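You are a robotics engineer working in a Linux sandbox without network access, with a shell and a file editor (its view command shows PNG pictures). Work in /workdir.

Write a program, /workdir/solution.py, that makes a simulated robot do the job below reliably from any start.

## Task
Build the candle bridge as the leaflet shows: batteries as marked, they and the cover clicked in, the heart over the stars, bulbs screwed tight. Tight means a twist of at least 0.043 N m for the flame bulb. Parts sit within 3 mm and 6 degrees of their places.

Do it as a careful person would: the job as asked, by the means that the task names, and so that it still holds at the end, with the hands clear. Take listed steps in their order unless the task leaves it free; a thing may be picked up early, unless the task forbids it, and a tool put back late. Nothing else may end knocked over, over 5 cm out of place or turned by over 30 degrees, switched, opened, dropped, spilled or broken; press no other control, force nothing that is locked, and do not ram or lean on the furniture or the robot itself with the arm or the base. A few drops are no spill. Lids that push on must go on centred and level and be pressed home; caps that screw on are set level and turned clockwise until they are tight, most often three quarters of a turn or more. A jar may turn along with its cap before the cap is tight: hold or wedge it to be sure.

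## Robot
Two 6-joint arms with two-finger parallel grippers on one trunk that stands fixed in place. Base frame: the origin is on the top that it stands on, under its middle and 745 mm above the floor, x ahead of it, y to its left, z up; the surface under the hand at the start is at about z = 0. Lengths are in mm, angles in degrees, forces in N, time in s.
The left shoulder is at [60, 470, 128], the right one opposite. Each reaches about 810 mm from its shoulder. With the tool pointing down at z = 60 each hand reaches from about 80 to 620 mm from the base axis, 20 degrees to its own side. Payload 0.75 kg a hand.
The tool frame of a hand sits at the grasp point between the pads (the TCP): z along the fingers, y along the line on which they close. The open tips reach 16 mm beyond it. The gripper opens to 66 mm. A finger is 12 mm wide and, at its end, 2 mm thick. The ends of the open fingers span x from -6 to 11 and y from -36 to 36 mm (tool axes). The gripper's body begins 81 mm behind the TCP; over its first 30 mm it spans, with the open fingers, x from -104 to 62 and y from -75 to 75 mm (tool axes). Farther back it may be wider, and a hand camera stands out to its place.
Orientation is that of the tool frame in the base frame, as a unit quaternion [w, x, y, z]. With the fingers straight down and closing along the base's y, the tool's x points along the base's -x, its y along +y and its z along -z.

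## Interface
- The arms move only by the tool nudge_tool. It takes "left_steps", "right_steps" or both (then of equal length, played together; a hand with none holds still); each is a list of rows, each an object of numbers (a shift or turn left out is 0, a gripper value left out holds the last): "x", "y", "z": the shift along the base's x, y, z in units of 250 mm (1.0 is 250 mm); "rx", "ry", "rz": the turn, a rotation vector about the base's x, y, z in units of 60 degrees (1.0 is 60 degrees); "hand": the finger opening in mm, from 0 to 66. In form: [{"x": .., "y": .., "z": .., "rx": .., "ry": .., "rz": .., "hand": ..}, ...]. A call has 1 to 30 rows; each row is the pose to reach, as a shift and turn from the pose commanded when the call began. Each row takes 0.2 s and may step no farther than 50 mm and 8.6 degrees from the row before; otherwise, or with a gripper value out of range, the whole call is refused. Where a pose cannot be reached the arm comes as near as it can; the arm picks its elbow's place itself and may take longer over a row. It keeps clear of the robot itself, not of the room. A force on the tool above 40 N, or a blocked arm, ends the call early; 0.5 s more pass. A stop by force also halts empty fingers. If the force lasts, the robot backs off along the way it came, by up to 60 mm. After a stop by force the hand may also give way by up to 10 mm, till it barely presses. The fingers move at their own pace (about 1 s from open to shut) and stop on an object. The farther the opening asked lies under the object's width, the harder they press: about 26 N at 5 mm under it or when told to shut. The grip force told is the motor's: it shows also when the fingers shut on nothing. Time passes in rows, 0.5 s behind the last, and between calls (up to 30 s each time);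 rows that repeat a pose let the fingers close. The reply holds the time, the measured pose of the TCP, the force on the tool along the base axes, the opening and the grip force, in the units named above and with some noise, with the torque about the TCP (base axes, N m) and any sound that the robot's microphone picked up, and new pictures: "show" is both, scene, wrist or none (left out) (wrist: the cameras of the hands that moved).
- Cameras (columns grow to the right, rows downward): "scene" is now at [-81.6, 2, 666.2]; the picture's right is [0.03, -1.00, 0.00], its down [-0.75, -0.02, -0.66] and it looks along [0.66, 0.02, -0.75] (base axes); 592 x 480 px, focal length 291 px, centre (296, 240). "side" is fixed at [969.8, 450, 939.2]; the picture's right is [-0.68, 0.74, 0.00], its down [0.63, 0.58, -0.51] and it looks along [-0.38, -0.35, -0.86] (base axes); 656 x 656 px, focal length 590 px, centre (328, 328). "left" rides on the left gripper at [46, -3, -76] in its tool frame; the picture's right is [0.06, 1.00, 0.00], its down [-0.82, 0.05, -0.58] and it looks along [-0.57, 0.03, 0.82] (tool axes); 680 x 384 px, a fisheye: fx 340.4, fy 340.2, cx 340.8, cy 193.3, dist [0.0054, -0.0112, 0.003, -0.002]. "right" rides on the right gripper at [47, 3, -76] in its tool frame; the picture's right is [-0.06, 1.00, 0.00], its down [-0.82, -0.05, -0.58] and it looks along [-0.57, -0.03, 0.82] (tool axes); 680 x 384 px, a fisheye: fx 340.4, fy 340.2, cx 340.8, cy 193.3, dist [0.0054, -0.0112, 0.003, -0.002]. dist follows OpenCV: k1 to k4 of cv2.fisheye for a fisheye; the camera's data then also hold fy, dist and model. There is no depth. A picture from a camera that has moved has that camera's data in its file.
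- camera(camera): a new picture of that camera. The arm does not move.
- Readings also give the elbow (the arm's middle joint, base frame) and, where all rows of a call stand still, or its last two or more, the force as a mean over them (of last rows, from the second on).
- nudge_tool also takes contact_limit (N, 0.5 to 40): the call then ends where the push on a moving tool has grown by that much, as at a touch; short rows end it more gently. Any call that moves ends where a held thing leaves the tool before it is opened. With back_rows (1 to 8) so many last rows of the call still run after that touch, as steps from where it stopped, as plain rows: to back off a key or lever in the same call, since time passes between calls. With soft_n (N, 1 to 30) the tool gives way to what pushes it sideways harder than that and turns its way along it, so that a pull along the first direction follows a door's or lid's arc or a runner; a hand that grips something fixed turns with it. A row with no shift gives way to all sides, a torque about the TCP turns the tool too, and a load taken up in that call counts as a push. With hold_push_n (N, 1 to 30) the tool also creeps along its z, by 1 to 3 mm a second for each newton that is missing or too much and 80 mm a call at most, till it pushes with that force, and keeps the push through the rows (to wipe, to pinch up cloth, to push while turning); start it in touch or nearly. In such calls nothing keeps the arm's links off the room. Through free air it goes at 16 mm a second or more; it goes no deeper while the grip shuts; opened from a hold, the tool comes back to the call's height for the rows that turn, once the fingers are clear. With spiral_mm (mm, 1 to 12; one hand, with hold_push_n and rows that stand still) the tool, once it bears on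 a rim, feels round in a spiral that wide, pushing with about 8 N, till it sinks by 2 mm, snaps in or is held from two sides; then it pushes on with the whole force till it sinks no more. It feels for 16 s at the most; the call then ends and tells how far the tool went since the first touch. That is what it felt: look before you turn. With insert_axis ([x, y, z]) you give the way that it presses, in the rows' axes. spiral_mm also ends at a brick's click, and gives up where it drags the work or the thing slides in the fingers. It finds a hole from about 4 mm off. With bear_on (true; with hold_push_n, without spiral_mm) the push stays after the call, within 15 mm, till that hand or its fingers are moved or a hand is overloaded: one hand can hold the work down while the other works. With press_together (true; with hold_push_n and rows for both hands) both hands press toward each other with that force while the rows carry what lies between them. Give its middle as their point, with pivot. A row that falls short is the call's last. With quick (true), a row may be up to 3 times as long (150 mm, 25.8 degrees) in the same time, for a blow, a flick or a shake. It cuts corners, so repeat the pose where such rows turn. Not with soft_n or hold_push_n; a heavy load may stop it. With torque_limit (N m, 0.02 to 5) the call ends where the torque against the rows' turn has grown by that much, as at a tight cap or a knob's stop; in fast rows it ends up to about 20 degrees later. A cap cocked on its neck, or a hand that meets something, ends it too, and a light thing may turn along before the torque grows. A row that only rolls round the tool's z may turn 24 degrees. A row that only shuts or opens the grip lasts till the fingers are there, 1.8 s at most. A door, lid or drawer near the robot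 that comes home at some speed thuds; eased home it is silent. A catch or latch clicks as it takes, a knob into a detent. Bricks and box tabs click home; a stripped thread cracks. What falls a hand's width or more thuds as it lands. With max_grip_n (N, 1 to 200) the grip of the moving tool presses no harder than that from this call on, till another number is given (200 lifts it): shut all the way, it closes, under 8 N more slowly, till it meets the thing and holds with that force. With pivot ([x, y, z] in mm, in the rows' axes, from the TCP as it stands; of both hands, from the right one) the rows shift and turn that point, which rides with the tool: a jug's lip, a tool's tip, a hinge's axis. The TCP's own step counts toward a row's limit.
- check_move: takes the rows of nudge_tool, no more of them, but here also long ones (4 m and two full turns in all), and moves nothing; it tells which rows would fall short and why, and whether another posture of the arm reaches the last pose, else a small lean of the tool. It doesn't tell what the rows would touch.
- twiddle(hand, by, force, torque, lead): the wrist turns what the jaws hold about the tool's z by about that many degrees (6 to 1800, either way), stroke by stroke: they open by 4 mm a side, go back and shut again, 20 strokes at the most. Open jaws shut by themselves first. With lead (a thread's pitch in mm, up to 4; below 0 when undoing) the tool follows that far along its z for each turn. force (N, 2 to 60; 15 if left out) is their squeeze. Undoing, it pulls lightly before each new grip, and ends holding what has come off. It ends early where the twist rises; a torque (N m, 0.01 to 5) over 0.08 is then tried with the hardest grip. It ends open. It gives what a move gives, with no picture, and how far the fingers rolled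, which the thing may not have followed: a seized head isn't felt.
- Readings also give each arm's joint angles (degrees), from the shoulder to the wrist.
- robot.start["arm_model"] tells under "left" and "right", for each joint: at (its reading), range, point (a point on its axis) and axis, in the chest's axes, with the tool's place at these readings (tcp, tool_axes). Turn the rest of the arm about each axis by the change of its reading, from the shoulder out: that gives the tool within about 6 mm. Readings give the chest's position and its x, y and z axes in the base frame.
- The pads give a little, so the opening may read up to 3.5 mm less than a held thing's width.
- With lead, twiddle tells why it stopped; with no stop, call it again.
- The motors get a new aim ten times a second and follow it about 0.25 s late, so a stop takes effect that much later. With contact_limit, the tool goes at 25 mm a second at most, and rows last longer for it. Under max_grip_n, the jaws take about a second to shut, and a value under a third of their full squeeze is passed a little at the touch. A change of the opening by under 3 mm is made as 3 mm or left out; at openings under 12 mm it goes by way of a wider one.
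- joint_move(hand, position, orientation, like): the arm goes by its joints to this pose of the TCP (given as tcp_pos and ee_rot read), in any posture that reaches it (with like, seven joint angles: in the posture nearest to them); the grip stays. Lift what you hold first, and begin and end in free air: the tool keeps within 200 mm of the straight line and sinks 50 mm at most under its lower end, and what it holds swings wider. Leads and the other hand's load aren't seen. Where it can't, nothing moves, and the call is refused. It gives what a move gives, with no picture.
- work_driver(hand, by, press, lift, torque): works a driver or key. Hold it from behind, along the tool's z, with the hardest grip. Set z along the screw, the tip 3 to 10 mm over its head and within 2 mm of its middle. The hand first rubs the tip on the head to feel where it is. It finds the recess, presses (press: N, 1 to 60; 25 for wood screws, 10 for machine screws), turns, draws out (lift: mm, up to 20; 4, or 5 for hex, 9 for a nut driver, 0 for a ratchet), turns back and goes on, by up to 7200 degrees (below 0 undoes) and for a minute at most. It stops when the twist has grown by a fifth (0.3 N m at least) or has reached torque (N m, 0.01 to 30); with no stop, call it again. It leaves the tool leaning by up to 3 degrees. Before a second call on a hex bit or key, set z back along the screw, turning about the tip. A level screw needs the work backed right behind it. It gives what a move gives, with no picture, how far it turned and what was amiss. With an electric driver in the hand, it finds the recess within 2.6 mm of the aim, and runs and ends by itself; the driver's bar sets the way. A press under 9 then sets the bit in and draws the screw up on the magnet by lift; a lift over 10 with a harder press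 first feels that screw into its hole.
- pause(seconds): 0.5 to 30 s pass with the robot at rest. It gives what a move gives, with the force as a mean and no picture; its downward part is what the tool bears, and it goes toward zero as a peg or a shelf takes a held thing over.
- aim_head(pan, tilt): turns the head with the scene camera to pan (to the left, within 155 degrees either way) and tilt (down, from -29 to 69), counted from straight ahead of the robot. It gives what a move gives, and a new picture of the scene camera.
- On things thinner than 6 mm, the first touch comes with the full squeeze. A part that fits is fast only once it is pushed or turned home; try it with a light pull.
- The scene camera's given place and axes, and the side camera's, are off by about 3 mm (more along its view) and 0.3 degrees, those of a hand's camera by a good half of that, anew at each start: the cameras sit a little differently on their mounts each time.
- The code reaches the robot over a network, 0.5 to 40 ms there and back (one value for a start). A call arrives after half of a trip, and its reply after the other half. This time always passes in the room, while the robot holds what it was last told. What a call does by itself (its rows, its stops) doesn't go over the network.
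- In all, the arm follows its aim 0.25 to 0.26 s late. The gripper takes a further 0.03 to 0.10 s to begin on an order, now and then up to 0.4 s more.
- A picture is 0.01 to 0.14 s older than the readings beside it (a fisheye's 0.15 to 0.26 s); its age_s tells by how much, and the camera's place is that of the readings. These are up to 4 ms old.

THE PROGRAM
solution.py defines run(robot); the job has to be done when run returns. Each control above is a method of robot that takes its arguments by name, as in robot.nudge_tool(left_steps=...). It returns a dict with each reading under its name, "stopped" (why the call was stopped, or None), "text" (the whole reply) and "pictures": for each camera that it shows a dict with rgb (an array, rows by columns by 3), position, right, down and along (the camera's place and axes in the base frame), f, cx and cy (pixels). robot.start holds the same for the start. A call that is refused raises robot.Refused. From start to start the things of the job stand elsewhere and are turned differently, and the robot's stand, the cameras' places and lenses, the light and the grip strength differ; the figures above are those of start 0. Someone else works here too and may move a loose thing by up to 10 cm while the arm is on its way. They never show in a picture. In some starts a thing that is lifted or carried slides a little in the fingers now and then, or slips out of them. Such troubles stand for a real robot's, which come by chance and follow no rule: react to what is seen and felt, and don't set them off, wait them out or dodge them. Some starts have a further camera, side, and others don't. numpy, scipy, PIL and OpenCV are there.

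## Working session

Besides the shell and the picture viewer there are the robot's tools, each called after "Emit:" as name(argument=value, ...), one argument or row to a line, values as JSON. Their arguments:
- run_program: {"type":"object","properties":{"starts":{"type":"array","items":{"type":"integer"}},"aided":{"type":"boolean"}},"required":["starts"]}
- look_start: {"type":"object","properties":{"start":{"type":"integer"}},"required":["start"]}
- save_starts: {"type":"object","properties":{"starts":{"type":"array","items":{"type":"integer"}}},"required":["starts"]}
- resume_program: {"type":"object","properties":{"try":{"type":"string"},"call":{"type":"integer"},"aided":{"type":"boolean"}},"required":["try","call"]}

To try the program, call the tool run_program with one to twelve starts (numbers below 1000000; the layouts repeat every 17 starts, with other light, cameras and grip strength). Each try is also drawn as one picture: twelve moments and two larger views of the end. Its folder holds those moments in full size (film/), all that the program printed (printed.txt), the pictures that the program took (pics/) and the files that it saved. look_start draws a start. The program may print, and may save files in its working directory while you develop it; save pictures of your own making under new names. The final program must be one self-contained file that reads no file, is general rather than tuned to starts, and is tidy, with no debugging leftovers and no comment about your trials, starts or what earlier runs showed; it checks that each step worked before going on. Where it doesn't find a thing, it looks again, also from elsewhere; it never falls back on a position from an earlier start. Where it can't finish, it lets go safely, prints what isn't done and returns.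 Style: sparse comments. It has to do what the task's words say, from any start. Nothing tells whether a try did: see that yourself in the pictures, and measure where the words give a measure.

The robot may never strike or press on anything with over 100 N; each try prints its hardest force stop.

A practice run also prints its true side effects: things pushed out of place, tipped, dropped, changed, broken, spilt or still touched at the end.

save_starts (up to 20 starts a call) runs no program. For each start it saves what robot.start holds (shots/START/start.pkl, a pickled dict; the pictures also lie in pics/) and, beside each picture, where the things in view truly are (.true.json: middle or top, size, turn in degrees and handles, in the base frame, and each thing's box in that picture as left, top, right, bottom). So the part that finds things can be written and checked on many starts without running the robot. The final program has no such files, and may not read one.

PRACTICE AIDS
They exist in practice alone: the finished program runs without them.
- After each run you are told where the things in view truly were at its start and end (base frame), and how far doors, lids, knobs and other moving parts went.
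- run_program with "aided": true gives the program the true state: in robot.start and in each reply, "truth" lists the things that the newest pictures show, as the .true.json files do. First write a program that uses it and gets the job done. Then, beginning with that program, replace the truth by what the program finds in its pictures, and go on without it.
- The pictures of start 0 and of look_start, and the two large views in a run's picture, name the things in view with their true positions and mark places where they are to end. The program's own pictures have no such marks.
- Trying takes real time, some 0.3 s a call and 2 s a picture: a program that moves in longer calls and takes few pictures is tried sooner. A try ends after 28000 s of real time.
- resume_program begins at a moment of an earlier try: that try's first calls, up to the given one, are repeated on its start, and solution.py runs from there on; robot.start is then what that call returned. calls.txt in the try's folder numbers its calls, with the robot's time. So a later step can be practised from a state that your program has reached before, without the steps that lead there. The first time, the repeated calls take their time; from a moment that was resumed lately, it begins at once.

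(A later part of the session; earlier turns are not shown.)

```bash
cd /workdir; for s in 1 2 3 4 5 6 8 9 10 11 12 13; do echo "== $s"; grep -E "DEVDROP|FOUND|GAVE UP|TROUBLE|TRUTH" runs/033_start$s/notes.txt | cut -c1-190; done | head -300
```

```text
== 1
28 DEVDROP plinth (2, 0.5) [344.5  55.4  29.2]
29 TROUBLE dropping<follow<glide<go the thing slipped out
35 FOUND plinth [384.2  67.9   0. ] x [-0.1  1.   0. ] z [0. 0. 1.]
82 DEVDROP battery 1 (3, 0.9) [331.4  -5.3  58.4]
83 TROUBLE dropping<follow<glide<go the thing slipped out
92 FOUND battery [329.9  -5.6  28.2] x [0.  1.  0.1] z [ 0.  -0.1  1. ]
120 DEVDROP battery 2 (3, 0.9) [330.6  57.1  58.2]
121 TROUBLE dropping<follow<glide<go the thing slipped out
130 FOUND battery [329.6  55.8  28.1] x [-0.1  1.   0. ] z [ 0. -0.  1.]
164 DEVDROP battery 3 (2, 0.8) [330.7  97.7  96.2]
165 TROUBLE dropping<follow<travel<fit_cell the thing slipped out
253 TROUBLE search<searching<locate<take_cell the battery is nowhere to be seen
255 TROUBLE searching<locate<take_cell<fit_cell (no second search)
259 FOUND plinth [330.1  52.2   0. ] x [-0.  1.  0.] z [0. 0. 1.]
259 TROUBLE searching<locate<take_cell<fit_cell (no second search)
261 TROUBLE searching<locate<take_cell<fit_cell (no second search)
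263 TROUBLE searching<locate<take_cell<fit_cell (no second search)
GAVE UP battery 3
TRUTH [('blue battery', [902.0, 139.0, -732.0], -147.0, 105), ('blue battery', [326.0, 51.0, 21.0], 91.0, 2), ('blue battery', [327.0, -10.0, 21.0], 89.0, 10), ('battery cover', [485.0, -268
357 DEVDROP ring 5 (2, 0.55) [353.1 208.5 172.9]
358 TROUBLE dropping<follow<travel<thread_part the thing slipped out
439 TROUBLE search<searching<locate<take_part the ring is nowhere to be seen
442 TROUBLE searching<locate<take_part<dress (no second search)
445 FOUND plinth [330.   52.1   0. ] x [-0.  1.  0.] z [0. 0. 1.]
445 TROUBLE searching<locate<take_part<dress (no second search)
447 TROUBLE searching<locate<take_part<dress (no second search)
449 TROUBLE searching<locate<take_part<dress (no second search)
GAVE UP ring 5
TRUTH [('drip ring', [598.0, 320.0, 10.0], 90.0, 0), ('drip ring', [534.0, 320.0, 10.0], 90.0, 0), ('drip ring', [470.0, 320.0, 10.0], 90.0, 0), ('drip ring', [406.0, 320.0, 10.0], 90.0, 0),
467 DEVDROP ring 1 (1, 0.8) [409.9 321.7  35.2]
468 TROUBLE dropping<follow<glide<go the thing slipped out
476 FOUND ring [410.9 320.4   4.7] x [ 1. -0.  0.] z [-0.  0.  1.]
529 DEVDROP ring 3 (2, 0.75) [334.3  50.8 265.8]
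530 TROUBLE dropping<follow<travel<thread_part the thing slipped out
624 TROUBLE search<searching<dress<drops the ring is nowhere to be seen
634 TROUBLE searching<dress<drops<<module> (no second search)
638 FOUND plinth [329.9  52.6   0. ] x [-0.  1.  0.] z [0. 0. 1.]
645 TROUBLE searching<dress<drops<<module> (no second search)
653 TROUBLE searching<dress<drops<<module> (no second search)
661 TROUBLE searching<dress<drops<<module> (no second search)
GAVE UP ring 3
TRUTH []
758 DEVDROP sleeve 3 (2, 0.95) [305.6  51.9 267.9]
759 TROUBLE dropping<follow<travel<thread_part the thing slipped out
877 TROUBLE search<searching<locate<take_part the sleeve is nowhere to be seen
880 TROUBLE searching<locate<take_part<dress (no second search)
883 FOUND plinth [329.8  53.    0. ] x [-0.  1.  0.] z [0. 0. 1.]
883 TROUBLE searching<locate<take_part<dress (no second search)
885 TROUBLE searching<locate<take_part<dress (no second search)
887 TROUBLE searching<locate<take_part<dress (no second search)
GAVE UP sleeve 3
TRUTH []
907 DEVDROP bulb 5 (2, 0.75) [332.3 179.  194.2]
908 TROUBLE dropping<follow<travel<thread_part the thing slipped out
923 FOUND bulb [393.7 253.6   6.6] x [ 0. -0. -1.] z [-0.9  0.3 -0. ]
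923 TROUBLE dress<drops<<module> the bulb fell off
927 TROUBLE choose<take_part<dress<drops the left arm finds no posture for it
941 TROUBLE grasp<relay<take_part<dress missed the bulb
949 FOUND plinth [329.8  52.9   0. ] x [-0.  1.  0.] z [0. 0. 1.]
952 TROUBLE choose<take_part<dress<drops the left arm finds no posture for it
952 TROUBLE choose<relay<take_part<dress the left arm finds no posture for it
1046 DEVDROP bulb 1 (1, 0.8) [412.7 467.1  34.5]
1047 TROUBLE dropping<follow<glide<go the thing slipped out
1056 FOUND bulb [412.5 466.3   3.8] x [1. 0. 0.] z [-0.  0.  1.]
1108 DEVDROP bulb 3 (2, 0.75) [357.1  62.9 255. ]
1109 TROUBLE dropping<follow<travel<thread_part the thing slipped out
1117 FOUND bulb [451.2 232.3  -9.4] x [ 0.3 -0.9 -0.3] z [ 0.4 -0.1  0.9]
1160 FOUND bulb [460.8  -4.5   8. ] x [ 0.  -0.1 -1. ] z [ 0.3 -0.9  0.1]
1160 TROUBLE dress<drops<<module> the bulb fell off
1166 TROUBLE choose<take_part<dress<drops the left arm finds no posture for it
1194 FOUND plinth [330.1  52.6   0. ] x [-0.  1.  0.] z [0. 0. 1.]
== 2
25 DEVDROP plinth (2, 0.5) [358.   54.7  28. ]
26 TROUBLE dropping<follow<glide<go the thing slipped out
32 FOUND plinth [411.   56.9   0. ] x [0. 1. 0.] z [0. 0. 1.]
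76 DEVDROP battery 1 (2, 0.4) [370.6 -48.3  89.6]
77 TROUBLE dropping<follow<travel<fit_cell the thing slipped out
85 FOUND battery [ 447.8 -114.2   19.9] x [-0.3  0.8 -0.5] z [-0.6  0.3  0.8]
130 DEVDROP battery 2 (2, 0.4) [414.2 -25.   83.2]
131 TROUBLE dropping<follow<travel<fit_cell the thing slipped out
139 FOUND battery [435.3 -67.5  10.1] x [ 0.1  1.  -0. ] z [0. 0. 1.]
194 DEVDROP battery 3 (2, 0.8) [323.9  90.8  92.7]
195 TROUBLE dropping<follow<travel<fit_cell the thing slipped out
295 TROUBLE search<searching<locate<take_cell the battery is nowhere to be seen
297 TROUBLE searching<locate<take_cell<fit_cell (no second search)
301 FOUND plinth [326.8  49.2   0. ] x [0. 1. 0.] z [0. 0. 1.]
301 TROUBLE searching<locate<take_cell<fit_cell (no second search)
303 TROUBLE searching<locate<take_cell<fit_cell (no second search)
305 TROUBLE searching<locate<take_cell<fit_cell (no second search)
GAVE UP battery 3
TRUTH [('blue battery', [714.0, 102.0, -732.0], -170.0, 6), ('blue battery', [325.0, 51.0, 21.0], 90.0, 80), ('blue battery', [325.0, -10.0, 21.0], 90.0, 100), ('battery cover', [478.0, -260
370 TROUBLE need<grasp<take_part<dress the ring is not where it was
397 DEVDROP ring 5 (4, 0.9) [324.6 172.6 153.8]
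398 TROUBLE dropping<follow<glide<go the thing slipped out
427 DEVDROP ring 1 (4, 0.9) [322.6 -66.4 149.1]
428 TROUBLE dropping<follow<glide<go the thing slipped out
532 TROUBLE search<searching<dress<drops the ring is nowhere to be seen
541 TROUBLE searching<dress<drops<<module> (no second search)
545 FOUND plinth [327.4  49.9   0. ] x [0. 1. 0.] z [0. 0. 1.]
551 TROUBLE searching<dress<drops<<module> (no second search)
559 TROUBLE searching<dress<drops<<module> (no second search)
567 TROUBLE searching<dress<drops<<module> (no second search)
GAVE UP ring 1
TRUTH [('drip ring', [598.0, 320.0, 10.0], 90.0, 0), ('drip ring', [534.0, 320.0, 10.0], 90.0, 0), ('drip ring', [470.0, 320.0, 10.0], 90.0, 0), ('drip ring', [384.0, -45.0, 6.0], -24.0, 0),
585 DEVDROP ring 3 (2, 0.15) [593.9 321.8 120. ]
586 TROUBLE dropping<follow<travel<thread_part the thing slipped out
594 FOUND ring [593.9 321.    3.8] x [ 1. -0. -0.] z [0. 0. 1.]
643 DEVDROP sleeve 5 (2, 0.15) [363.3 345.4  75.9]
644 TROUBLE dropping<follow<travel<thread_part the thing slipped out
652 FOUND sleeve [349.7 387.4  13.7] x [ 0. -0. -1.] z [ 0.8 -0.7  0. ]
654 TROUBLE choose<take_part<dress<drops the left arm finds no posture for it
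732 DEVDROP sleeve 1 (2, 0.35) [403.3 391.8 249.1]
733 TROUBLE dropping<follow<travel<thread_part the thing slipped out
741 FOUND sleeve [403.9 398.    3.1] x [ 1. -0.  0.] z [-0.  0.  1.]
791 DEVDROP sleeve 3 (1, 0.8) [596.  396.2  32.5]
792 TROUBLE dropping<follow<glide<go the thing slipped out
801 FOUND sleeve [595.3 397.7   2.1] x [ 1. -0.  0.] z [-0.  0.  1.]
877 DEVDROP bulb 1 (2, 0.15) [415.6 458.  102.2]
878 TROUBLE dropping<follow<travel<thread_part the thing slipped out
886 FOUND bulb [375.9 475.9  13.8] x [ 0.  0. -1.] z [-0.5 -0.8 -0. ]
942 DEVDROP bulb 3 (2, 0.35) [544.5 242.6 134.3]
943 TROUBLE dropping<follow<travel<thread_part the thing slipped out
951 FOUND bulb [581.  344.1  15.9] x [ 0.  -0.2 -1. ] z [-0.1  1.  -0.2]
953 TROUBLE choose<take_part<dress<drops the left arm finds no posture for it
== 3
47 DEVDROP battery 1 (2, 0.4) [357.8 -40.2  92.6]
48 TROUBLE dropping<follow<travel<fit_cell the thing slipped out
56 FOUND battery [ 410.8 -115.1   21.2] x [-0.   0.9 -0.4] z [-0.1  0.4  0.9]
95 DEVDROP battery 2 (2, 0.6) [340.8  34.3  99.2]
96 TROUBLE dropping<follow<travel<fit_cell the thing slipped out
104 FOUND battery [384.9 -18.1   9.9] x [0.1 1.  0. ] z [-0. -0.  1.]
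106 TROUBLE choose<posture<take_cell<fit_cell the right arm finds no posture for it
191 DEVDROP battery 3 (2, 0.6) [365.3  72.7  83.2]
192 TROUBLE dropping<follow<travel<fit_cell the thing slipped out
202 FOUND battery [403.2  22.8  13.4] x [0.1 1.  0. ] z [-0. -0.  1.]
251 TROUBLE send<dropping<follow<travel the cover slipped out
260 FOUND cover [ 472.6 -189.8   12.1] x [-1.  -0.2  0. ] z [0. 0. 1.]
274 DEVDROP cover (3, 0.8) [ 479.7 -185.3   52.5]
275 TROUBLE dropping<follow<glide<go the thing slipped out
285 FOUND cover [ 474.8 -186.5    9.4] x [-1.  -0.2 -0. ] z [-0.  0.  1.]
457 DEVDROP ring 1 (2, 0.75) [286.8 -11.2 306.8]
458 TROUBLE dropping<follow<travel<thread_part the thing slipped out
552 TROUBLE search<searching<locate<take_part the ring is nowhere to be seen
554 TROUBLE searching<locate<take_part<dress (no second search)
558 FOUND plinth [319.9  59.8   0. ] x [0.1 1.  0. ] z [0. 0. 1.]
558 TROUBLE searching<locate<take_part<dress (no second search)
560 TROUBLE searching<locate<take_part<dress (no second search)
562 TROUBLE searching<locate<take_part<dress (no second search)
GAVE UP ring 1
TRUTH [('drip ring', [613.0, 328.0, 10.0], 91.0, 0), ('drip ring', [549.0, 327.0, 10.0], 91.0, 0), ('drip ring', [485.0, 326.0, 10.0], 91.0, 0), ('drip ring', [430.0, -27.0, 6.0], -139.0, 18
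581 DEVDROP ring 3 (2, 0.35) [529.9 187.  135.9]
582 TROUBLE dropping<follow<travel<thread_part the thing slipped out
590 FOUND ring [570.6 252.6   1. ] x [ 0.9 -0.4  0. ] z [0. 0. 1.]
645 DEVDROP sleeve 5 (1, 0.8) [353.5 395.2  34.1]
646 TROUBLE dropping<follow<glide<go the thing slipped out
655 FOUND sleeve [351.5 396.5   4.5] x [1. 0. 0.] z [-0.  0.  1.]
715 DEVDROP sleeve 1 (4, 0.9) [310.5 -60.9 153.7]
716 TROUBLE dropping<follow<glide<go the thing slipped out
737 DEVDROP sleeve 3 (2, 0.35) [535.5 223.4 133. ]
738 TROUBLE dropping<follow<travel<thread_part the thing slipped out
746 FOUND sleeve [574.  296.1   4.4] x [ 0.9 -0.5  0. ] z [-0.  0.  1.]
801 DEVDROP bulb 5 (4, 0.9) [323.6 178.  152. ]
802 TROUBLE dropping<follow<glide<go the thing slipped out
841 FOUND bulb [254.2 292.4   7.2] x [-0.   0.1 -1. ] z [-0.4  0.9  0.1]
841 TROUBLE dress<drops<<module> the bulb fell off
845 TROUBLE choose<take_part<dress<drops the left arm finds no posture for it
874 FOUND plinth [319.8  60.1   0. ] x [0.1 1.  0. ] z [0. 0. 1.]
933 DEVDROP bulb 1 (2, 0.35) [470.9 332.  139.8]
934 TROUBLE dropping<follow<travel<thread_part the thing slipped out
944 FOUND bulb [520.2 473.3  13.5] x [-0. -0. -1.] z [-0.9 -0.4  0. ]
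946 TROUBLE choose<take_part<dress<drops the left arm finds no posture for it
966 TROUBLE send<dropping<follow<travel the bulb slipped out
994 FOUND bulb [442.6 434.7  17.6] x [ 0.  0. -1.] z [0.8 0.7 0. ]
996 TROUBLE choose<take_part<dress<drops the left arm finds no posture for it
1030 FOUND plinth [320.   60.6   0. ] x [0.1 1.  0. ] z [0. 0. 1.]
1035 TROUBLE need<grasp<take_part<dress the bulb is not where it was
1046 FOUND bulb [437.3 207.7   6.8] x [ 0. -0. -1.] z [ 0.5 -0.8  0. ]
1048 TROUBLE choose<take_part<dress<drops the left arm finds no posture for it
1133 DEVDROP bulb 3 (2, 0.75) [335.2  64.  257.7]
1134 TROUBLE dropping<follow<travel<thread_part the thing slipped out
1258 TROUBLE search<searching<locate<take_part the bulb is nowhere to be seen
1261 TROUBLE searching<locate<take_part<dress (no second search)
1264 FOUND plinth [319.9  61.    0. ] x [0.1 1.  0. ] z [0. 0. 1.]
1264 TROUBLE searching<locate<take_part<dress (no second search)
1266 TROUBLE searching<locate<take_part<dress (no second search)
1268 TROUBLE searching<locate<take_part<dress (no second search)
GAVE UP bulb 3
TRUTH [('flame bulb', [380.0, 87.0, 25.0], 24.0, 0), ('flame bulb', [549.0, 474.0, 29.0], 91.0, 0), ('flame bulb', [312.0, -58.0, 167.0], -127.0, 0)]
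== 4
55 DEVDROP battery 1 (3, 0.9) [324.7  -7.1  58.4]
56 TROUBLE dropping<follow<glide<go the thing slipped out
65 FOUND battery [322.7  -8.4  30. ] x [0.1 1.  0. ] z [-0. -0.  1.]
91 DEVDROP battery 2 (2, 0.2) [469.6 -95.1  71.6]
92 TROUBLE dropping<follow<travel<fit_cell the thing slipped out
100 FOUND battery [ 521.6 -166.7   23. ] x [0.  1.  0.3] z [-0.  -0.3  1. ]
152 DEVDROP battery 3 (2, 0.2) [531.8 -88.5  57.8]
153 TROUBLE dropping<follow<travel<fit_cell the thing slipped out
161 FOUND battery [ 543.  -159.8   23.4] x [-0.1  1.   0.3] z [ 0.  -0.3  1. ]
163 TROUBLE choose<posture<take_cell<fit_cell the right arm finds no posture for it
249 DEVDROP cover (4, 0.9) [329.   52.7  57.2]
250 TROUBLE dropping<follow<glide<go the thing slipped out
260 FOUND cover [320.5  77.9  74.5] x [ 0.1  1.  -0. ] z [-0.  0.  1.]
271 TROUBLE grasp<fit_cover<drops<<module> missed the cover
286 TROUBLE grasp<fit_cover<drops<<module> missed the cover
293 FOUND plinth [333.1  48.8   0. ] x [0.1 1.  0. ] z [0. 0. 1.]
303 TROUBLE grasp<fit_cover<drops<<module> missed the cover
324 TROUBLE grasp<fit_cover<drops<<module> missed the cover
343 TROUBLE grasp<fit_cover<drops<<module> missed the cover
GAVE UP cover
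TRUTH [('battery cover', [328.0, 52.0, 49.0], 85.0, 0)]
447 DEVDROP ring 5 (2, 0.95) [340.9 158.6 208.6]
448 TROUBLE dropping<follow<travel<thread_part the thing slipped out
457 FOUND ring [398.1 211.5   2.2] x [ 0.3 -0.9  0. ] z [0. 0. 1.]
514 DEVDROP ring 1 (2, 0.35) [405.5 300.6 218.6]
515 TROUBLE dropping<follow<travel<thread_part the thing slipped out
523 FOUND ring [408.9 304.9   4.5] x [ 1. -0.  0.] z [-0.  0.  1.]
579 DEVDROP ring 3 (2, 0.75) [345.5  52.2 252.3]
580 TROUBLE dropping<follow<travel<thread_part the thing slipped out
666 TROUBLE search<searching<locate<take_part the ring is nowhere to be seen
669 TROUBLE searching<locate<take_part<dress (no second search)
672 FOUND plinth [333.1  48.9   0. ] x [0.1 1.  0. ] z [0. 0. 1.]
672 TROUBLE searching<locate<take_part<dress (no second search)
674 TROUBLE searching<locate<take_part<dress (no second search)
676 TROUBLE searching<locate<take_part<dress (no second search)
GAVE UP ring 3
TRUTH [('drip ring', [401.0, 68.0, 6.0], 5.0, 0), ('drip ring', [537.0, 306.0, 10.0], 89.0, 0), ('drip ring', [473.0, 307.0, 10.0], 89.0, 0), ('drip ring', [317.0, -67.0, 83.0], 2.0, 0), ('d
726 DEVDROP sleeve 1 (2, 0.15) [407.5 386.9 149.1]
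727 TROUBLE dropping<follow<travel<thread_part the thing slipped out
735 FOUND sleeve [406.6 388.5   4.6] x [ 1. -0.  0.] z [-0.  0.  1.]
791 DEVDROP sleeve 3 (4, 0.9) [325.9  54.6 222.1]
792 TROUBLE dropping<follow<glide<go the thing slipped out
852 DEVDROP bulb 1 (2, 0.55) [454.4 172.1 188.5]
853 TROUBLE dropping<follow<travel<thread_part the thing slipped out
862 FOUND bulb [634.8 -43.2   8.6] x [-0. -0. -1.] z [-1.  -0.1  0. ]
864 TROUBLE choose<take_part<dress<drops the left arm finds no posture for it
864 TROUBLE choose<relay<take_part<dress the left arm finds no posture for it
864 TROUBLE choose<relay<take_part<dress the left arm finds no posture for it
864 TROUBLE choose<relay<take_part<dress the right arm finds no posture for it
864 TROUBLE choose<relay<take_part<dress the right arm finds no posture for it
864 TROUBLE relay<take_part<dress<drops the bulb lies where no hand gets at it
877 TROUBLE choose<take_part<dress<drops the left arm finds no posture for it
877 TROUBLE choose<relay<take_part<dress the left arm finds no posture for it
877 TROUBLE choose<relay<take_part<dress the left arm finds no posture for it
877 TROUBLE choose<relay<take_part<dress the right arm finds no posture for it
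877 TROUBLE choose<relay<take_part<dress the right arm finds no posture for it
877 TROUBLE relay<take_part<dress<drops the bulb lies where no hand gets at it
884 FOUND plinth [332.9  49.1   0. ] x [0.1 1.  0. ] z [0. 0. 1.]
886 TROUBLE choose<take_part<dress<drops the left arm finds no posture for it
886 TROUBLE choose<relay<take_part<dress the left arm finds no posture for it
886 TROUBLE choose<relay<take_part<dress the left arm finds no posture for it
886 TROUBLE choose<relay<take_part<dress the right arm finds no posture for it
886 TROUBLE choose<relay<take_part<dress the right arm finds no posture for it
886 TROUBLE relay<take_part<dress<drops the bulb lies where no hand gets at it
892 TROUBLE choose<take_part<dress<drops the left arm finds no posture for it
892 TROUBLE choose<relay<take_part<dress the left arm finds no posture for it
892 TROUBLE choose<relay<take_part<dress the left arm finds no posture for it
892 TROUBLE choose<relay<take_part<dress the right arm finds no posture for it
892 TROUBLE choose<relay<take_part<dress the right arm finds no posture for it
892 TROUBLE relay<take_part<dress<drops the bulb lies where no hand gets at it
898 TROUBLE choose<take_part<dress<drops the left arm finds no posture for it
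898 TROUBLE choose<relay<take_part<dress the left arm finds no posture for it
898 TROUBLE choose<relay<take_part<dress the left arm finds no posture for it
898 TROUBLE choose<relay<take_part<dress the right arm finds no posture for it
898 TROUBLE choose<relay<take_part<dress the right arm finds no posture for it
898 TROUBLE relay<take_part<dress<drops the bulb lies where no hand gets at it
GAVE UP bulb 1
TRUTH [('flame bulb', [604.0, 455.0, 29.0], 89.0, 0), ('flame bulb', [540.0, 456.0, 29.0], 89.0, 0), ('flame bulb', [476.0, 457.0, 29.0], 89.0, 0)]
== 5
50 DEVDROP battery 1 (2, 0.6) [320.4 -19.8 100.8]
51 TROUBLE dropping<follow<travel<fit_cell the thing slipped out
156 TROUBLE search<searching<locate<take_cell the battery is nowhere to be seen
158 TROUBLE searching<locate<take_cell<fit_cell (no second search)
162 FOUND plinth [317.   47.3   0. ] x [0.1 1.  0. ] z [0. 0. 1.]
162 TROUBLE searching<locate<take_cell<fit_cell (no second search)
164 TROUBLE searching<locate<take_cell<fit_cell (no second search)
166 TROUBLE searching<locate<take_cell<fit_cell (no second search)
GAVE UP battery 1
TRUTH [('blue battery', [598.0, -182.0, 17.0], 93.0, 5), ('blue battery', [528.0, -186.0, 17.0], 93.0, 5), ('blue battery', [369.0, -75.0, 13.0], 93.0, 46), ('battery cover', [487.0, -272.0,
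187 DEVDROP battery 2 (2, 0.4) [404.9 -20.6  85.8]
188 TROUBLE dropping<follow<travel<fit_cell the thing slipped out
196 FOUND battery [450.2 -91.6  11.2] x [0. 1. 0.] z [-0. -0.  1.]
251 DEVDROP battery 3 (2, 0.4) [448.7   4.9  75.3]
252 TROUBLE dropping<follow<travel<fit_cell the thing slipped out
260 FOUND battery [486.6 -60.5  10. ] x [0. 1. 0.] z [ 0. -0.  1.]
360 TROUBLE need<grasp<take_part<dress the ring is not where it was
381 DEVDROP ring 5 (2, 0.15) [366.9 340.  101.2]
382 TROUBLE dropping<follow<travel<thread_part the thing slipped out
391 FOUND ring [365.2 345.5   4.8] x [ 1.  -0.1  0. ] z [-0.  0.  1.]
512 DEVDROP sleeve 5 (2, 0.35) [370.4 258.9 128.1]
513 TROUBLE dropping<follow<travel<thread_part the thing slipped out
521 FOUND sleeve [372.3 337.1   3.9] x [ 0.8 -0.6  0. ] z [-0.  0.  1.]
569 DEVDROP sleeve 1 (2, 0.95) [268.  -48.6 194.2]
570 TROUBLE dropping<follow<travel<thread_part the thing slipped out
609 TROUBLE route<travel<overlook<recognise no clear way for the right arm
678 TROUBLE search<searching<locate<take_part the sleeve is nowhere to be seen
680 TROUBLE searching<locate<take_part<dress (no second search)
684 FOUND plinth [316.5  46.6   0. ] x [0.1 1.  0. ] z [0. 0. 1.]
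684 TROUBLE searching<locate<take_part<dress (no second search)
686 TROUBLE searching<locate<take_part<dress (no second search)
```

```bash
cd /workdir; cat src/50_job.py
```

```text
# ---------------------------------------------------------------- handling

PINCH = np.array([2.5, 0, 12])
PUSHES = (4, 8, 12, 16, 20, 24, 28)
SURE = .62
# For each large thing: its possible headings, and where on the bench to seek it.
LARGE = {'plinth': (range(0, 180, 4), (230, 720), (-620, 620)),
         'left tray': (range(-44, 46, 3), (230, 720), (100, 700)),
         'right tray': (range(-44, 46, 3), (230, 720), (-700, 0)),
         'leaflet': (range(-20, 21, 2), (0, 330), (-420, 420))}
# For each thing that may roll off: a frame at its middle as it lies, and its width and length.
HANDLES = {'battery': (at(), 26, 50), 'ring': (at(z=7), 36, 36), 'sleeve': (at(z=32.5) @ turn(Y * -90), 21.8, 65),
           'bulb': (at(z=25) @ turn(Y * -90), 19.4, 50)}
LOOKOUTS = lattice((300, 440, 580), range(-585, 600, 130), [0])


def leaning(T, lean):
    """A tool pose, leant toward one of its fingers."""
    return T @ at(*PINCH) @ turn(X * lean) @ at(*-PINCH)


class Hands(Bench):
    def head_view(self, pan=0., tilt=48.):
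        return View(self.robot.aim_head(pan=pan, tilt=tilt)['pictures']['scene'])

    def spot(self, kind, shape, view=None):
        """Finds one of the large things with the head camera."""
        for aim in ((0, 48), (0, 40), (15, 55), (-15, 55)):
            view = view or self.head_view(*aim)
            (T, cover), = scan(view, kind.split()[-1], *LARGE[kind])
            fit = Fit(view, shape, T @ at(x=94 * (kind == 'leaflet')), slack(10, 0, 0, 3))
            if cover > .3 and fit.good(.4):
                return fit.pose
            view = None
        raise Trouble(f'the {kind} is not in sight')

    def face(self, arm, T, eye, target):
        """Brings the camera of an open hand to a point of the frame T, looking at another."""
        pose = self.tucked(arm, vantage(arm, carry(T, eye), carry(T, target)))
        if norm(twist_between(arm.pose, pose)) > 8:
            self.travel(arm, pose)
        if arm.opening < OPEN - 3:
            arm.fingers(OPEN)

    def overlook(self, arm, point, head, away=85.):
        """Holds the open hand over a point."""
        def pose(option):
            return at(*point) @ downward(*option[:2]) @ TIPS @ at(z=-away - option[2])
        options = [(head + swerve, tilt, more) for more in (0, 40, 80) for swerve in (0, -25, 25, arm.bearing(point) - head)
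                   for tilt in TILTS[::2]]
        self.travel(arm, pose(self.choose(arm, options, lambda option: [pose(option)], opening=OPEN)))
        if arm.opening < OPEN - 3:
            arm.fingers(OPEN)

    def locate(self, arm, thing, head):
        """Measures a thing from above; if it is gone, searches for it."""
        for last in (thing.lost, True):
            if last:
                self.search(arm, thing)
            corners = carry(thing.pose, np.vstack(thing.shape.corners))
            top = np.r_[(corners.min(0) + corners.max(0))[:2] / 2, corners[:, 2].max()]
            self.overlook(arm, top + carry(turn(Z * head), -12 * X), head, 70)
            if (self.need if last else self.sight)(arm, thing, least=SURE):
                return

    def ground(self, thing, points):
        """The height on which a thing would come to rest at each point."""
        levels = [(tray, TRAY_LONG, TRAY_WIDE, TRAY_Z) for tray in self.trays] + [(self.plinth, 336, 76, PLINTH_TOP)]
        if thing.kind == 'battery':
            levels.append((self.plinth, 184, 56, CLIPS_Z))
        heights = np.zeros(points.shape[:-1])
        for under, long, wide, height in levels:
            within = (abs(carry(inv(under.pose), points)[..., :2]) < (long / 2, wide / 2)).all(-1)
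            heights = np.where(within & (under is not thing), height, heights)
        return heights

    def lose(self, thing):
        """Notes that a thing has fallen."""
        point = pos(thing.pose)
        thing.put(None, flat(*point[:2], self.ground(thing, point), yaw_of(thing.pose)) @ RESTS.get(thing.kind, at()))
        thing.lost = True

    def search(self, arm, thing):
        """Looks all round for a thing that is not where it was."""
        if thing.kind in LARGE:
            for each in self.arms:
                self.park(each)
            found = self.spot(thing.kind, self.whole(thing))
            thing.put(None, found @ turn(Z * 180 * (abs(wrap(yaw_of(found) - yaw_of(thing.pose))) > 90)), 6.)
            return
        last, tried = pos(thing.pose), []
        for point in [last, *sorted(LOOKOUTS, key=lambda point: norm(point - last))]:
            for guess in self.recognise(arm, thing, point, 220, .5):
                if all(norm(pos(guess) - other) > 25 for other in tried):
                    tried.append(pos(guess))
                    for found in self.recognise(arm, thing, pos(guess), 40, .7):
                        thing.put(None, found, 6.)
                        thing.askew = True
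                        return
        raise Trouble(f'the {thing.kind} is nowhere to be seen')

    def recognise(self, arm, thing, point, span, least):
        """Looks at the ground round a point; returns the poses at which a small thing may lie there, the best first."""
        if norm((point - pos(arm.base))[:2]) > 620:
            arm = self.left if point[1] > 0 else self.right
        self.park(self.other(arm))
        head, height = arm.bearing(point), self.ground(thing, point) + PATCHES[thing.kind][1]
        try:
            self.overlook(arm, carry(flat(*point[:2], height, head), (-20 - span / 6, 0, 0)), head, 60 + span / 2)
        except Trouble:
            return []
        view, fits = arm.look(), []
        others = self.obstacles(arm, [thing], point[None], 400)
        view.blocker.add(others, inv(view.pose), edges=False)
        for way in (way for way in RESTS if way.endswith(thing.kind)):
            long, wide = PATCHES[way][2:]
            yaws = yaw_of(thing.pose) + (np.arange(-90, 90, 10) if long > wide else np.zeros(1))
            spots = scan(view, way, yaws, *(point[:2, None] + (-span, span)), 2 + span // 70, partial(self.ground, thing))
            starts = [T @ turn(Z * spin) @ RESTS[way] @ turn(Y * pitch) for T, cover in spots if cover > .12
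                      for spin, pitch in [(0, 0), *TUMBLES.get(way, ())]]
            fits += [Fit(view, thing.shape, T, slack(10, 8, 10, 12), camera=False) for T in starts]
        twins = [pos(other.pose) for other in self.things if other.kind == thing.kind and other is not thing]
        # Seen end on, a battery has too few edges to be told from the blue marks in the bay.
        fits = [fit for fit in fits if fit.good(least, 45 if thing.kind == 'battery' and span < 100 else 25)
                and coloured(fit.lining(), PATCHES[thing.kind][0]).mean() > .12
                and all(norm(pos(fit.pose) - twin) > 19 for twin in twins)]
        return [fit.pose for fit in sorted(fits, key=lambda fit: fit.seen / 2 - fit.matched)]

    def grasp(self, arm, thing, hold, opening, width, away, squeeze=200, lean=0.):
        """Takes a thing; hold(pose) gives the tool's pose for it."""
        def aim(away=0.):
            return leaning(hold(thing.pose), lean) @ at(z=-away)
        self.travel(arm, aim(away))
        self.need(arm, thing, least=SURE)
        arm.fingers(opening)
        arm.settle(aim(away), 1., 3.)
        arm.go(aim(4), 12.)
        arm.settle(aim(), .6, 1.2, tries=6)
        arm.fingers(0, max_grip_n=squeeze)
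        if not width - 4.5 < arm.opening < width + 2 + abs(lean) / 3:
            raise Trouble(f'missed the {thing.kind}')
        # The jaws centre and square the thing; what remains of the miss is a slide and a turn between them.
        miss = inv(arm.pose) @ hold(thing.pose)
        slide = np.r_[carry(miss, PINCH) - PINCH, rotvec(miss)] * (1, 0, 1, 0, 1, 0)
        thing.origin = thing.pose
        thing.put(arm, twisted(inv(hold(thing.pose)) @ thing.pose, slide, PINCH))
        arm.held, arm.grip, arm.span, arm.snapped = thing, thing.place, arm.opening, False

    def relay(self, taker, thing, hold):
        """Moves a thing that lies in a tight spot to open ground, where an arm has room for that hold."""
        handle, across, along = HANDLES[thing.kind]
        rest = RESTS.get('fallen ' + thing.kind, RESTS[thing.kind])

        def by_handle(T, spin, tilt, lean, shift):
            return leaning(T @ handle @ at(shift) @ downward(spin, tilt) @ at(-2.5, 0, -11.5), lean)

        def passes(T, hold):
            return [hold(T) @ at(z=-d) for d in (0, 35)]

        def serves(arm, poses, opening):
            return all(arm.reaches(T, 20) for T in poses) and self.clearance(arm, poses, [thing], opening).min() > 3
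        places = sorted(lattice(range(400, 561, 25), range(-125, 226, 35), [0]), key=lambda p: norm(p - pos(thing.pose)))
        room = self.obstacles(taker, [thing], np.array(places), 100)
        spots = [flat(*place, yaw) @ rest for place in places if room.gap(place + Z * 10) > 50
                 for yaw in range(0, 360, 30)]
        shifts = (0, 12, -12) if thing.kind in ('battery', 'sleeve') else (0,)
        grips = [(across, (0, 180), (0, 10, -10, 20, -20), shifts)] + [(along, (90, -90), (0,), (0,))] * (along < 57)
        # The fingers may reach down the sloping rim of a tray and, if need be, graze the walls of the battery bay.
        skips = [[thing, *self.trays], [thing, self.plinth]][:1 + (self.ground(thing, pos(thing.pose)) == CLIPS_Z)]
        for skip, arm, (width, spins, leans, shifts) in product(skips, (taker, self.other(taker)), grips):
            options = [partial(by_handle, spin=spin, tilt=sign * tilt, lean=lean, shift=shift)
                       for tilt, lean, shift, sign, spin in product(range(0, 49, 12), leans, shifts, (1, -1), spins)]
            try:
                grip = self.choose(arm, options, partial(passes, thing.pose), skip, width + 9)
            except OutOfReach:
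                continue
            for spot in spots:
                if serves(taker, passes(spot, hold), 48) and serves(arm, passes(spot, grip), width + 12):
                    self.park(self.other(arm))
                    self.locate(arm, thing, arm.bearing(pos(thing.pose)))
                    self.grasp(arm, thing, grip, width + 9, width, 35, 15)
                    arm.go(up(arm.pose, 30), 10.)
                    thing.origin = up(spot, -1)
                    self.set_back(arm)
                    return
        raise Trouble(f'the {thing.kind} lies where no hand gets at it')

    def play(self, arm, sizes=(2, .5, 2, 2, 3, 1.5)):
        """The twists that the held thing may take in the fingers."""
        T = arm.pose
        return lever(pos(arm.held.pose) - carry(T, PINCH)) @ np.kron(np.eye(2), T[:3, :3]) @ np.diag(sizes)

    def reseat(self, arm, T):
        """Takes in the pose at which the held thing is seen, unless the fingers could not hold it so."""
        place = inv(arm.pose) @ T
        if norm(carry(place @ inv(arm.grip), PINCH) - PINCH) > 20:
            arm.held.place = arm.grip
            raise Trouble(f'the {arm.held.kind} sits badly in the fingers')
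        arm.held.place = place

    def inspect(self, arm):
        """A picture in which it is measured how the held thing sits in the fingers."""
        view, thing = arm.look(), arm.held
        fit = Fit(view, thing.shape, thing.pose, self.play(arm), camera=False)
        if not fit.good(SURE):
            wider = Fit(view, thing.shape, thing.pose, 3 * self.play(arm), camera=False)
            fit = wider if wider.share > fit.share + .08 else fit
        if not fit.good(.45, 10):
            raise Trouble(f'the {thing.kind} sits badly in the fingers')
        self.reseat(arm, fit.pose)
        view.blocker.add(thing.shape, inv(view.pose) @ fit.pose, edges=False)
        return view

    def release(self, arm, opening, host, place):
        arm.rest()
        arm.let_go().put(host, place)
        arm.fingers(opening)

    def press(self, arm, goal, forces=PUSHES, low=-np.inf):
        """Pushes down ever harder until something snaps, or the hand stalls below a height."""
        for force in forces:
            height = arm.pose[2, 3]
            if arm.snapped or not arm.bear(up(goal, height - goal[2, 3]), force):
                return
            if height - 1 < arm.pose[2, 3] < low:
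                return

    def tamp(self, arm, point, head, opening, forces, skip):
        """Presses on a point with the tips of the empty fingers."""
        def pose(tilt, height=0.):
            return at(*point) @ at(z=height) @ downward(head, tilt) @ at(-2.5 - min(tilt / 2, 4.5), 0, -17)
        tilt = self.choose(arm, TILTS, lambda t: [pose(t, z) for z in (0, 30)], skip, opening)
        self.travel(arm, pose(tilt, 30))
        arm.fingers(opening)
        arm.go(pose(tilt, 14), 8.)
        arm.settle(pose(tilt, 12), .7, 2.)
        arm.glide(pose(tilt), 4.)
        self.press(arm, pose(tilt), forces)
        arm.rest()
        arm.go(pose(tilt, 30), 8.)

    def withdraw(self, arm):
        """Rises until the hand and its load are clear."""
        arm.rest()
        for _ in range(4):
            if self.clearance(arm, [arm.pose], [self.leaflet])[0] > 18:
                break
            arm.glide(self.tucked(arm, up(arm.pose, 24), 2), 8.)

    def recover(self):
        for thing in self.things:
            thing.doubt = max(thing.doubt, 8.)
        for arm in self.arms:
            if arm.dropped:
                self.lose(arm.dropped)
                arm.dropped = None
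            if not arm.held and arm.opening < 45:
                arm.fingers(max(arm.opening, arm.span) + 6)
            self.withdraw(arm)

    def set_back(self, arm):
        """Returns what a hand holds to where it was taken from, and clears the hand."""
        if not arm.held and arm.opening < 45:
            arm.fingers(max(arm.opening, arm.span) + 6)
        self.withdraw(arm)
        if arm.held:
            thing = arm.held
            goal = thing.origin @ inv(arm.grip)
            self.travel(arm, self.tucked(arm, up(goal, 30)))
            arm.glide(goal, 5.)
            self.release(arm, arm.span + 12, None, thing.origin)
            self.withdraw(arm)
        self.park(arm)
```

```bash
cd /workdir; sed -n 1,330p src/60_steps.py
```

```text
# ---------------------------------------------------------------- the job

ORDER = (4, 0, 3, 1, 2)
PECKS = [(0, 0), (0, 0), (1, 0), (-1, 0), (0, 1), (0, -1), (1, 1), (-1, -1), (1, -1), (-1, 1)]
SLANTS = range(46, 60, 2)
LEAFLET_SHIFT, THREAD, PROUD = 40., 1080., 2.5
SHAPES = {'ring': ring_shape, 'sleeve': sleeve_shape, 'bulb': bulb_shape}
# Places for the left camera, in the plinth's frame.
BEFORE, BESIDE, NEARER = (150, -170, 230), (255, -48, 248), (60, -135, 215)
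# For each part that goes on a post: grip height and reach, opening, width, squeeze, the height at which it sits on
# its step, and the depths at which it may be let go.
DRESSING = {'ring': (1.5, TIPS, 48, 36, 15, 0, (62, 50, 35, 22, 12)),
            'sleeve': (40, TIPS, 38, 21.8, 15, RING_FLOOR, (62, 50, 35)),
            'bulb': (BELLY, at(z=-10), 34, 19.4, 10, POST_TALL - LOOSE_DEPTH, (LOOSE_DEPTH + 1,))}


def by_wall(T, side, tilt):
    """The tool's pose for holding the plinth by a long wall of its bay."""
    return level(T) @ at(0, 33.1 * side, 35) @ downward(180, tilt) @ at(-2.5)


def threading(pose, head, depth):
    """The poses that a hand passes with a part for a post; pose(z) holds the part that high over the post."""
    return [shifted(pose(18), turn(Z * head)[:3, 0] * 12), pose(4), pose(-depth)]


def tilt_of(place):
    """The tilt at which a hand holds a round part upright."""
    return np.degrees(np.arctan2(-place[0, 2], -place[2, 2]))


class Job(Hands):
    def __init__(self, robot):
        super().__init__(robot)
        self.cover = self.arch = self.marks = self.stars_outward = None
        self.cells, self.parts = [], {}
        self.turned, self.twists = dict.fromkeys(ORDER, 0.), {arm.side: [] for arm in self.arms}

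    def survey(self):
        for arm in self.arms:
            arm.go(arm.within(up(arm.pose, max(0, 330 - arm.pose[2, 3]))))
            arm.go(self.home(arm), 45.)
            arm.find_fingertips()
        view = self.head_view()
        self.things = []
        self.plinth, *self.trays, self.leaflet = (
            self.add(kind, shape, self.spot(kind, shape, view)) for kind, shape in (
                ('plinth', plinth_shape()), ('left tray', tray_shape()), ('right tray', tray_shape()),
                ('leaflet', leaflet_shape())))
        left, right = (tray.pose for tray in self.trays)

        def part(kind, shape, tray, x, y, yaw=0):
            return self.add(kind, shape, tray @ flat(x, y, TRAY_Z, yaw) @ RESTS[kind])
        self.cells = [part('battery', cell_shape(), right, x, 74, 90) for x in (-25, 45, 115)]
        self.cover = part('cover', cover_shape(), right, 0, -10, 180)
        self.arch = part('arch', arch_shape(), right, 0, -86.5, 180)
        self.parts = {kind: {i: part(kind, SHAPES[kind](), left, 64 * (n - 2), y) for n, i in enumerate(ORDER)}
                      for kind, y in zip(SHAPES, (-75, 0, 75))}

    # ---- making room

    def strain(self, berth, leaflet):
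        """How far the hands would have to tilt for a plinth there, against what each step can bear."""
        rim = carry(leaflet, SHEET_RIM)

        def tilt(arm, x, heights, head=None):
            point = carry(berth, (x, 0, 0))
            for angle in range(0, 60, 2):
                T = at(*point) @ downward(arm.bearing(point) if head is None else head, angle) @ TIPS
                if all(arm.reaches(up(T, z), 10) and arm.elbow_room(up(T, z), rim) > 8 for z in heights):
                    return angle
            return 60
        tops = ARCH_Z + np.array(STEPS) + POST_TALL
        shares = [tilt(self.right, SEATS[2], (15, 50), 90) / 34, tilt(self.right, 0, (130, 158), 90) / 26]
        shares += [tilt(self.left, POSTS[i], (tops[i] - 15, tops[i] + 50), -78) / most for i, most in ((0, 27), (1, 32))]
        shares += [min(tilt(arm, POSTS[i], [tops[i] + 7]) for arm in self.arms) / 10 for i in (1, 2)]
        return np.linalg.norm(shares, 4)

    def berth(self, leaflet):
        """The least strain, and the pose along the leaflet's foot and between the trays at which the plinth has it."""
        room = Shape().add(tray_shape(), self.trays[0].pose).add(tray_shape(), self.trays[1].pose)
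        outline = skin((-168, -38, 1), (168, 38, 12), 12)
        poses = [leaflet @ flat(38 + 13, y - leaflet[1, 3], 0, 90) for y in range(-120, 160, 5)]
        poses = [T for T in poses if room.gap(carry(T, outline)).min() > 10][::2]
        if not poses:
            raise Trouble('no room for the plinth')
        return min(((self.strain(T, leaflet), T) for T in poses), key=lambda pair: pair[0])

    def make_room(self):
        """Where the leaflet stands in the way of an arm, slides it a little toward the middle."""
        leaflet, origin = self.leaflet, self.leaflet.origin
        side = np.sign(origin[1, 3] - 45)
        if self.berth(origin)[0] < self.berth(origin @ at(y=-side * LEAFLET_SHIFT))[0] + .12:
            return
        arm = self.left if side > 0 else self.right
        for _ in range(3):
            self.park(arm)
            leaflet.put(None, self.spot('leaflet', leaflet.shape))
            rest = LEAFLET_SHIFT + side * (inv(origin) @ leaflet.pose)[1, 3]
            if -5 < rest < 12:
                return
            self.face(arm, leaflet.pose, (90, side * 90, 400), (-173, -side * 6, 0))
            # The sheet is too poor a gauge for the arm to keep what it learns from it.
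            calibration = arm.errors, arm.covariance.copy()
            self.sight(arm, leaflet)
            hold = leaflet.pose @ at(SHEET[2, 0], side * 70, SHEET[2, 2]) @ turn(-Y * 30) @ downward(-side * 90)
            hold = hold @ at(z=20) @ TIPS
            self.travel(arm, hold @ at(z=-55))
            arm.go(hold, 12.)
            arm.settle(hold, 1., 2.)
            arm.fingers(0, max_grip_n=12)
            arm.glide(shifted(hold, leaflet.pose[:3, 1] * -side * rest), 5.)
            arm.fingers(50)
            leaflet.put(None, leaflet.pose @ at(y=-side * rest))
            arm.go(arm.pose @ at(z=-55), 15.)
            arm.errors, arm.covariance = calibration
        raise Trouble('the leaflet did not slide')

    def carry_plinth(self):
        """Brings the plinth to where both hands reach all of it."""
        arm, plinth = self.left, self.plinth
        berth = self.berth(self.leaflet.pose)[1]

        def lifts(tilt):
            return [up(by_wall(T, -1, tilt), z) for T in (plinth.pose, berth) for z in (0, 25)]
        for _ in range(5):
            if arm.held is not plinth:
                self.locate(arm, plinth, yaw_of(plinth.pose) - 180)
                miss = twist_between(berth, plinth.pose)
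                if norm(miss[:2]) < 9 and abs(miss[5]) < 3:
                    return
                if not any(all(arm.reaches(T, 40) for T in lifts(tilt)) for tilt in TILTS[:15]):
                    self.draw_plinth(berth @ at(y=-70))
                    continue
                tilt = self.choose(arm, TILTS, lifts, [plinth], 26, ease=40)
                self.grasp(arm, plinth, lambda T: by_wall(T, -1, tilt), 26, 9.8, 35)
                arm.go(up(arm.pose, 24), 6.)
            self.inspect(arm)
            arm.go(up(berth, 24) @ inv(plinth.place), 12.)
            self.inspect(arm)
            arm.glide(berth @ inv(plinth.place), 6.)
            self.leave_plinth(berth)
        raise Trouble('the plinth is off its berth')

    def draw_plinth(self, goal):
        """Slides the plinth by the near wall of its bay, when it is too far off to be lifted."""
        arm, plinth = self.left, self.plinth
        options = [(tilt, lean) for lean in (0, 8, -8, 16, -16) for tilt in TILTS[:18]]
        tilt, lean = self.choose(arm, options, lambda o: [leaning(by_wall(T, 1, o[0]), o[1]) for T in (plinth.pose, goal)],
                                 [plinth], 26, ease=35)
        self.grasp(arm, plinth, lambda T: by_wall(T, 1, tilt), 26, 9.8, 35, 10, lean)
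        arm.glide(up(leaning(by_wall(goal, 1, tilt), lean), 2), 8.)
        self.leave_plinth(plinth.pose)

    def leave_plinth(self, T):
        self.release(self.left, 26, None, flat(*pos(T)[:2], 0, yaw_of(T)))
        self.plinth.doubt = 6.
        self.left.go(self.left.pose @ at(z=-40), 15.)

    def read_plinth(self):
        """Sees which way each battery is marked, and on which side the stars are."""
        arm, plinth = self.left, self.plinth
        self.face(arm, plinth.pose, (0, -100, 190), (0, 90, 0))
        view, end = arm.look(), lattice((14, 17, 20), range(-6, 7, 2), [8])
        self.need(arm, plinth, view, SURE)
        blues = [contrast(view, BLUE, plinth.pose @ at(x), end * (-1, 1, 1), end) for x in SEATS]
        if min(map(abs, blues)) < .08:
            raise Trouble('the marks are unclear')
        self.marks = [0 if blue > 0 else 180 for blue in blues]
        plinth.shape = plinth_shape(self.marks)
        stars = lattice(np.arange(-2, 3) * 33.3, [-38], (19, 21))
        self.stars_outward = contrast(view, RED, plinth.pose, stars + X * 16.6, stars) > .12
        self.park(arm)

    # ---- batteries, cover and arch

    def posture(self, thing, place, hold, height, skip, opening, room=lambda T: True):
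        """The hold with which the right hand can both take a thing and bring it to its place."""
        arm = self.right
        holds = [partial(hold, spin=spin, tilt=way * tilt)
                 for spin, way in ((0, 1), (180, -1), (180, 1), (0, -1)) for tilt in TILTS]
        holds = [hold for hold in holds
                 if all(arm.reaches(hold(thing.pose) @ at(z=-d), 4) for d in (0, 45)) and room(hold(thing.pose))]
        return self.choose(arm, holds, lambda hold: [up(hold(self.plinth.pose @ place), z) for z in (0, height)],
                           skip, opening)

    def offset(self, arm, thing, view=None):
        """How a part is seen to lie from its place on the plinth, as a twist; None if it does not show there."""
        if view is None:
            view = arm.look()
            self.need(arm, self.plinth, view)
        for rise in (3, 25):
            fit = self.fit(arm, view, thing.shape, up(thing.pose, rise - 3), slack(1.2, rise, 2, .5), [thing], camera=False)
            if fit.good(.5, 12):
                return twist_between(thing.pose, fit.pose)
        return None

    def take_cell(self, cell, place):
        arm, plinth = self.right, self.plinth

        def hold(T, spin, tilt):
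            # A shallow grip keeps the fingers off the walls of the bay.
            return T @ downward(spin, tilt) @ at(-2.5, 0, -11.5 - .1 * abs(tilt))
        try:
            self.locate(arm, cell, yaw_of(cell.pose))
            cell.put(None, level(cell.pose) @ turn(Y * (angle_between(cell.pose[:3, 0], Z) - 90)))
            end = lattice((15, 17, 19), (-4, 0, 4), [12.5])
            if contrast(arm.view, LIGHT, cell.pose, end, end * (-1, 1, 1) - 13.5 * X) < 0:
                cell.put(None, cell.pose @ flat(-13.5, 0, 0, 180))
                raise Trouble('the battery lies the other way round')
            miss = twist_between(plinth.pose @ place, cell.pose)
            if norm(miss[:2]) < 3.5 and norm(miss[3:]) < 9:
                cell.put(plinth, place)
                return
            grip = self.posture(cell, place, hold, 34, [plinth, *self.cells], 26,
                                lambda T: not cell.askew or self.clearance(arm, [T], [cell], 42)[0] > 1)
        except OutOfReach:
            self.relay(arm, cell, partial(hold, spin=0, tilt=0))
            raise
        self.grasp(arm, cell, grip, 42, 26, 35)
        arm.go(up(arm.pose, 35), 15.)

    def fit_cell(self, cell, seat):
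        arm, plinth = self.right, self.plinth
        place = flat(SEATS[seat], 0, SEAT_Z, self.marks[seat])

        def goal():
            return plinth.pose @ place @ inv(cell.place)
        if cell.host is None:
            self.take_cell(cell, place)
        if cell.host is arm:
            self.travel(arm, arm.within(up(goal(), 35) @ at(z=-45)))
            self.need(arm, plinth, self.inspect(arm))
            arm.go(up(goal(), 36), 15.)
            self.need(arm, plinth, self.inspect(arm))
            arm.settle(up(goal(), 30))
            arm.glide(up(goal(), 6), 6.)
            self.press(arm, goal(), low=goal()[2, 3] + 5)
            if not arm.snapped and cell.pose[2, 3] > SEAT_Z + 6.5:
                raise Trouble('the battery did not enter its clips')
            self.release(arm, 29, plinth, place)
            arm.go(arm.pose @ at(z=-45), 10.)
        for x in (0, 14, -14):
            if not arm.snapped:
                self.tamp(arm, carry(cell.pose, (x, 0, 12)), yaw_of(plinth.pose), 12, PUSHES, [plinth, *self.cells])
        miss = self.offset(arm, cell)
        if not arm.snapped and (miss is None or miss[2] > 1):
            self.lose(cell)
            raise Trouble('the battery did not click in')

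    def observe(self, stand):
        self.face(self.left, self.plinth.pose, stand, (20, 0, PLINTH_TOP))

    def watch(self, give):
        """Measures with the left camera how the right hand's load lies to the plinth; returns the doubt that is left."""
        eye, thing, plinth = self.left, self.right.held, self.plinth
        view = eye.look()
        host = self.fit(eye, view, self.whole(plinth), plinth.pose, slack(2., .2, .05, .5), self.parts_of(plinth))
        if not host.good(.45, 40):
            raise Trouble('the plinth is not where it was')
        view.pose = plinth.pose @ inv(host.pose) @ host.camera
        sight = pos(thing.pose) - pos(view.pose)
        blur = np.c_[lever(pos(thing.pose) - pos(plinth.pose)) @ host.spread(), np.r_[.008 * sight, 0, 0, 0]]
        fit = self.fit(eye, view, thing.shape, thing.pose, np.c_[give, blur], [thing], camera=False)
        if not fit.good(SURE, 30):
            give = np.diag([6., 6., 6., 4., 4., 4.])
            fit = self.fit(eye, view, thing.shape, thing.pose, np.c_[give, blur], [thing], camera=False)
        if not fit.good(.45, 30):
            raise Trouble(f'the {thing.kind} sits badly in the fingers')
        self.reseat(self.right, twisted(thing.pose, give @ fit.z[:6]))
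        left = give @ np.linalg.inv(fit.information + np.eye(len(fit.z)))[:6, :6] @ give.T
        return np.linalg.cholesky(left + np.diag([.4, .4, .4, .15, .15, .15]) ** 2)

    def bring(self, place, height, stand, margin):
        """Posts the left camera at a stand, then carries the right hand's load over its place."""
        self.observe(stand)
        self.plinth.doubt = 6.
        self.need(self.left, self.plinth)
        self.travel(self.right, up(self.plinth.pose @ place, height) @ inv(self.right.held.place), margin)

    def align(self, place, height, stands):
        """Hovers with the right hand's load over its place on the plinth, guided by the left camera."""
        arm, thing = self.right, self.right.held

        def goal():
            return self.plinth.pose @ place @ inv(thing.place)
        give = np.diag([2.5, 2.5, 2.5, 1.5, 1.5, 1.5])
        for stand in stands:
            self.observe(stand)
            give = self.watch(give)
        for _ in range(3):
            miss = twist_between(arm.pose, up(goal(), height))
            arm.go(up(goal(), height), 6.)
            arm.settle(up(goal(), height), .3)
            if norm(miss[:2]) < 1.5 and abs(miss[5]) < .5:
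                break
            give = self.watch(give)
        return goal()

    def fit_cover(self):
        arm, plinth, cover = self.right, self.plinth, self.cover
        place = at(z=PLINTH_TOP)

        def by_tab(T, spin, tilt):
            return T @ at(z=5.5) @ downward(spin, tilt) @ TIPS
        if cover.host is None:
            cover.shape = cover_shape()
            self.locate(arm, cover, yaw_of(cover.pose))
            hold = self.posture(cover, place, by_tab, 24, [cover, plinth, *self.cells], 12)
            lean = self.choose(arm, (0, -6, 6, -9, 9, -12, 12, -15, 15),
                               lambda a: [leaning(hold(cover.pose), a) @ at(z=-d) for d in (0, 30)], [cover], 30)
            self.grasp(arm, cover, hold, 30, 12, 30, lean=lean)
            cover.shape = cover_shape(ANY)
            arm.go(arm.pose @ at(z=-40), 15.)
            # Drawn away from the arch, it need not be raised over it to be turned.
            aside = max(0, self.arch.pose[1, 3] + 200 - cover.pose[1, 3])
            self.travel(arm, self.tucked(arm, shifted(arm.pose, (0, aside, max(0, 125 - arm.pose[2, 3])))))
        if cover.host is arm:
            self.bring(place, 22, BEFORE, 12.)
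            goal = self.align(place, 12, [BEFORE, BESIDE])
            arm.glide(up(goal, 3), 4.)
            self.press(arm, goal, (2, *PUSHES))
            if not arm.snapped:
                raise Trouble('the cover did not click in')
            self.release(arm, 30, plinth, place)
            arm.go(arm.pose @ at(z=-45), 10.)
            self.offset(self.left, cover)

    def face_heart(self):
        """Finds the arch, and turns its frame so that it carries the heart to the side of the stars."""
```

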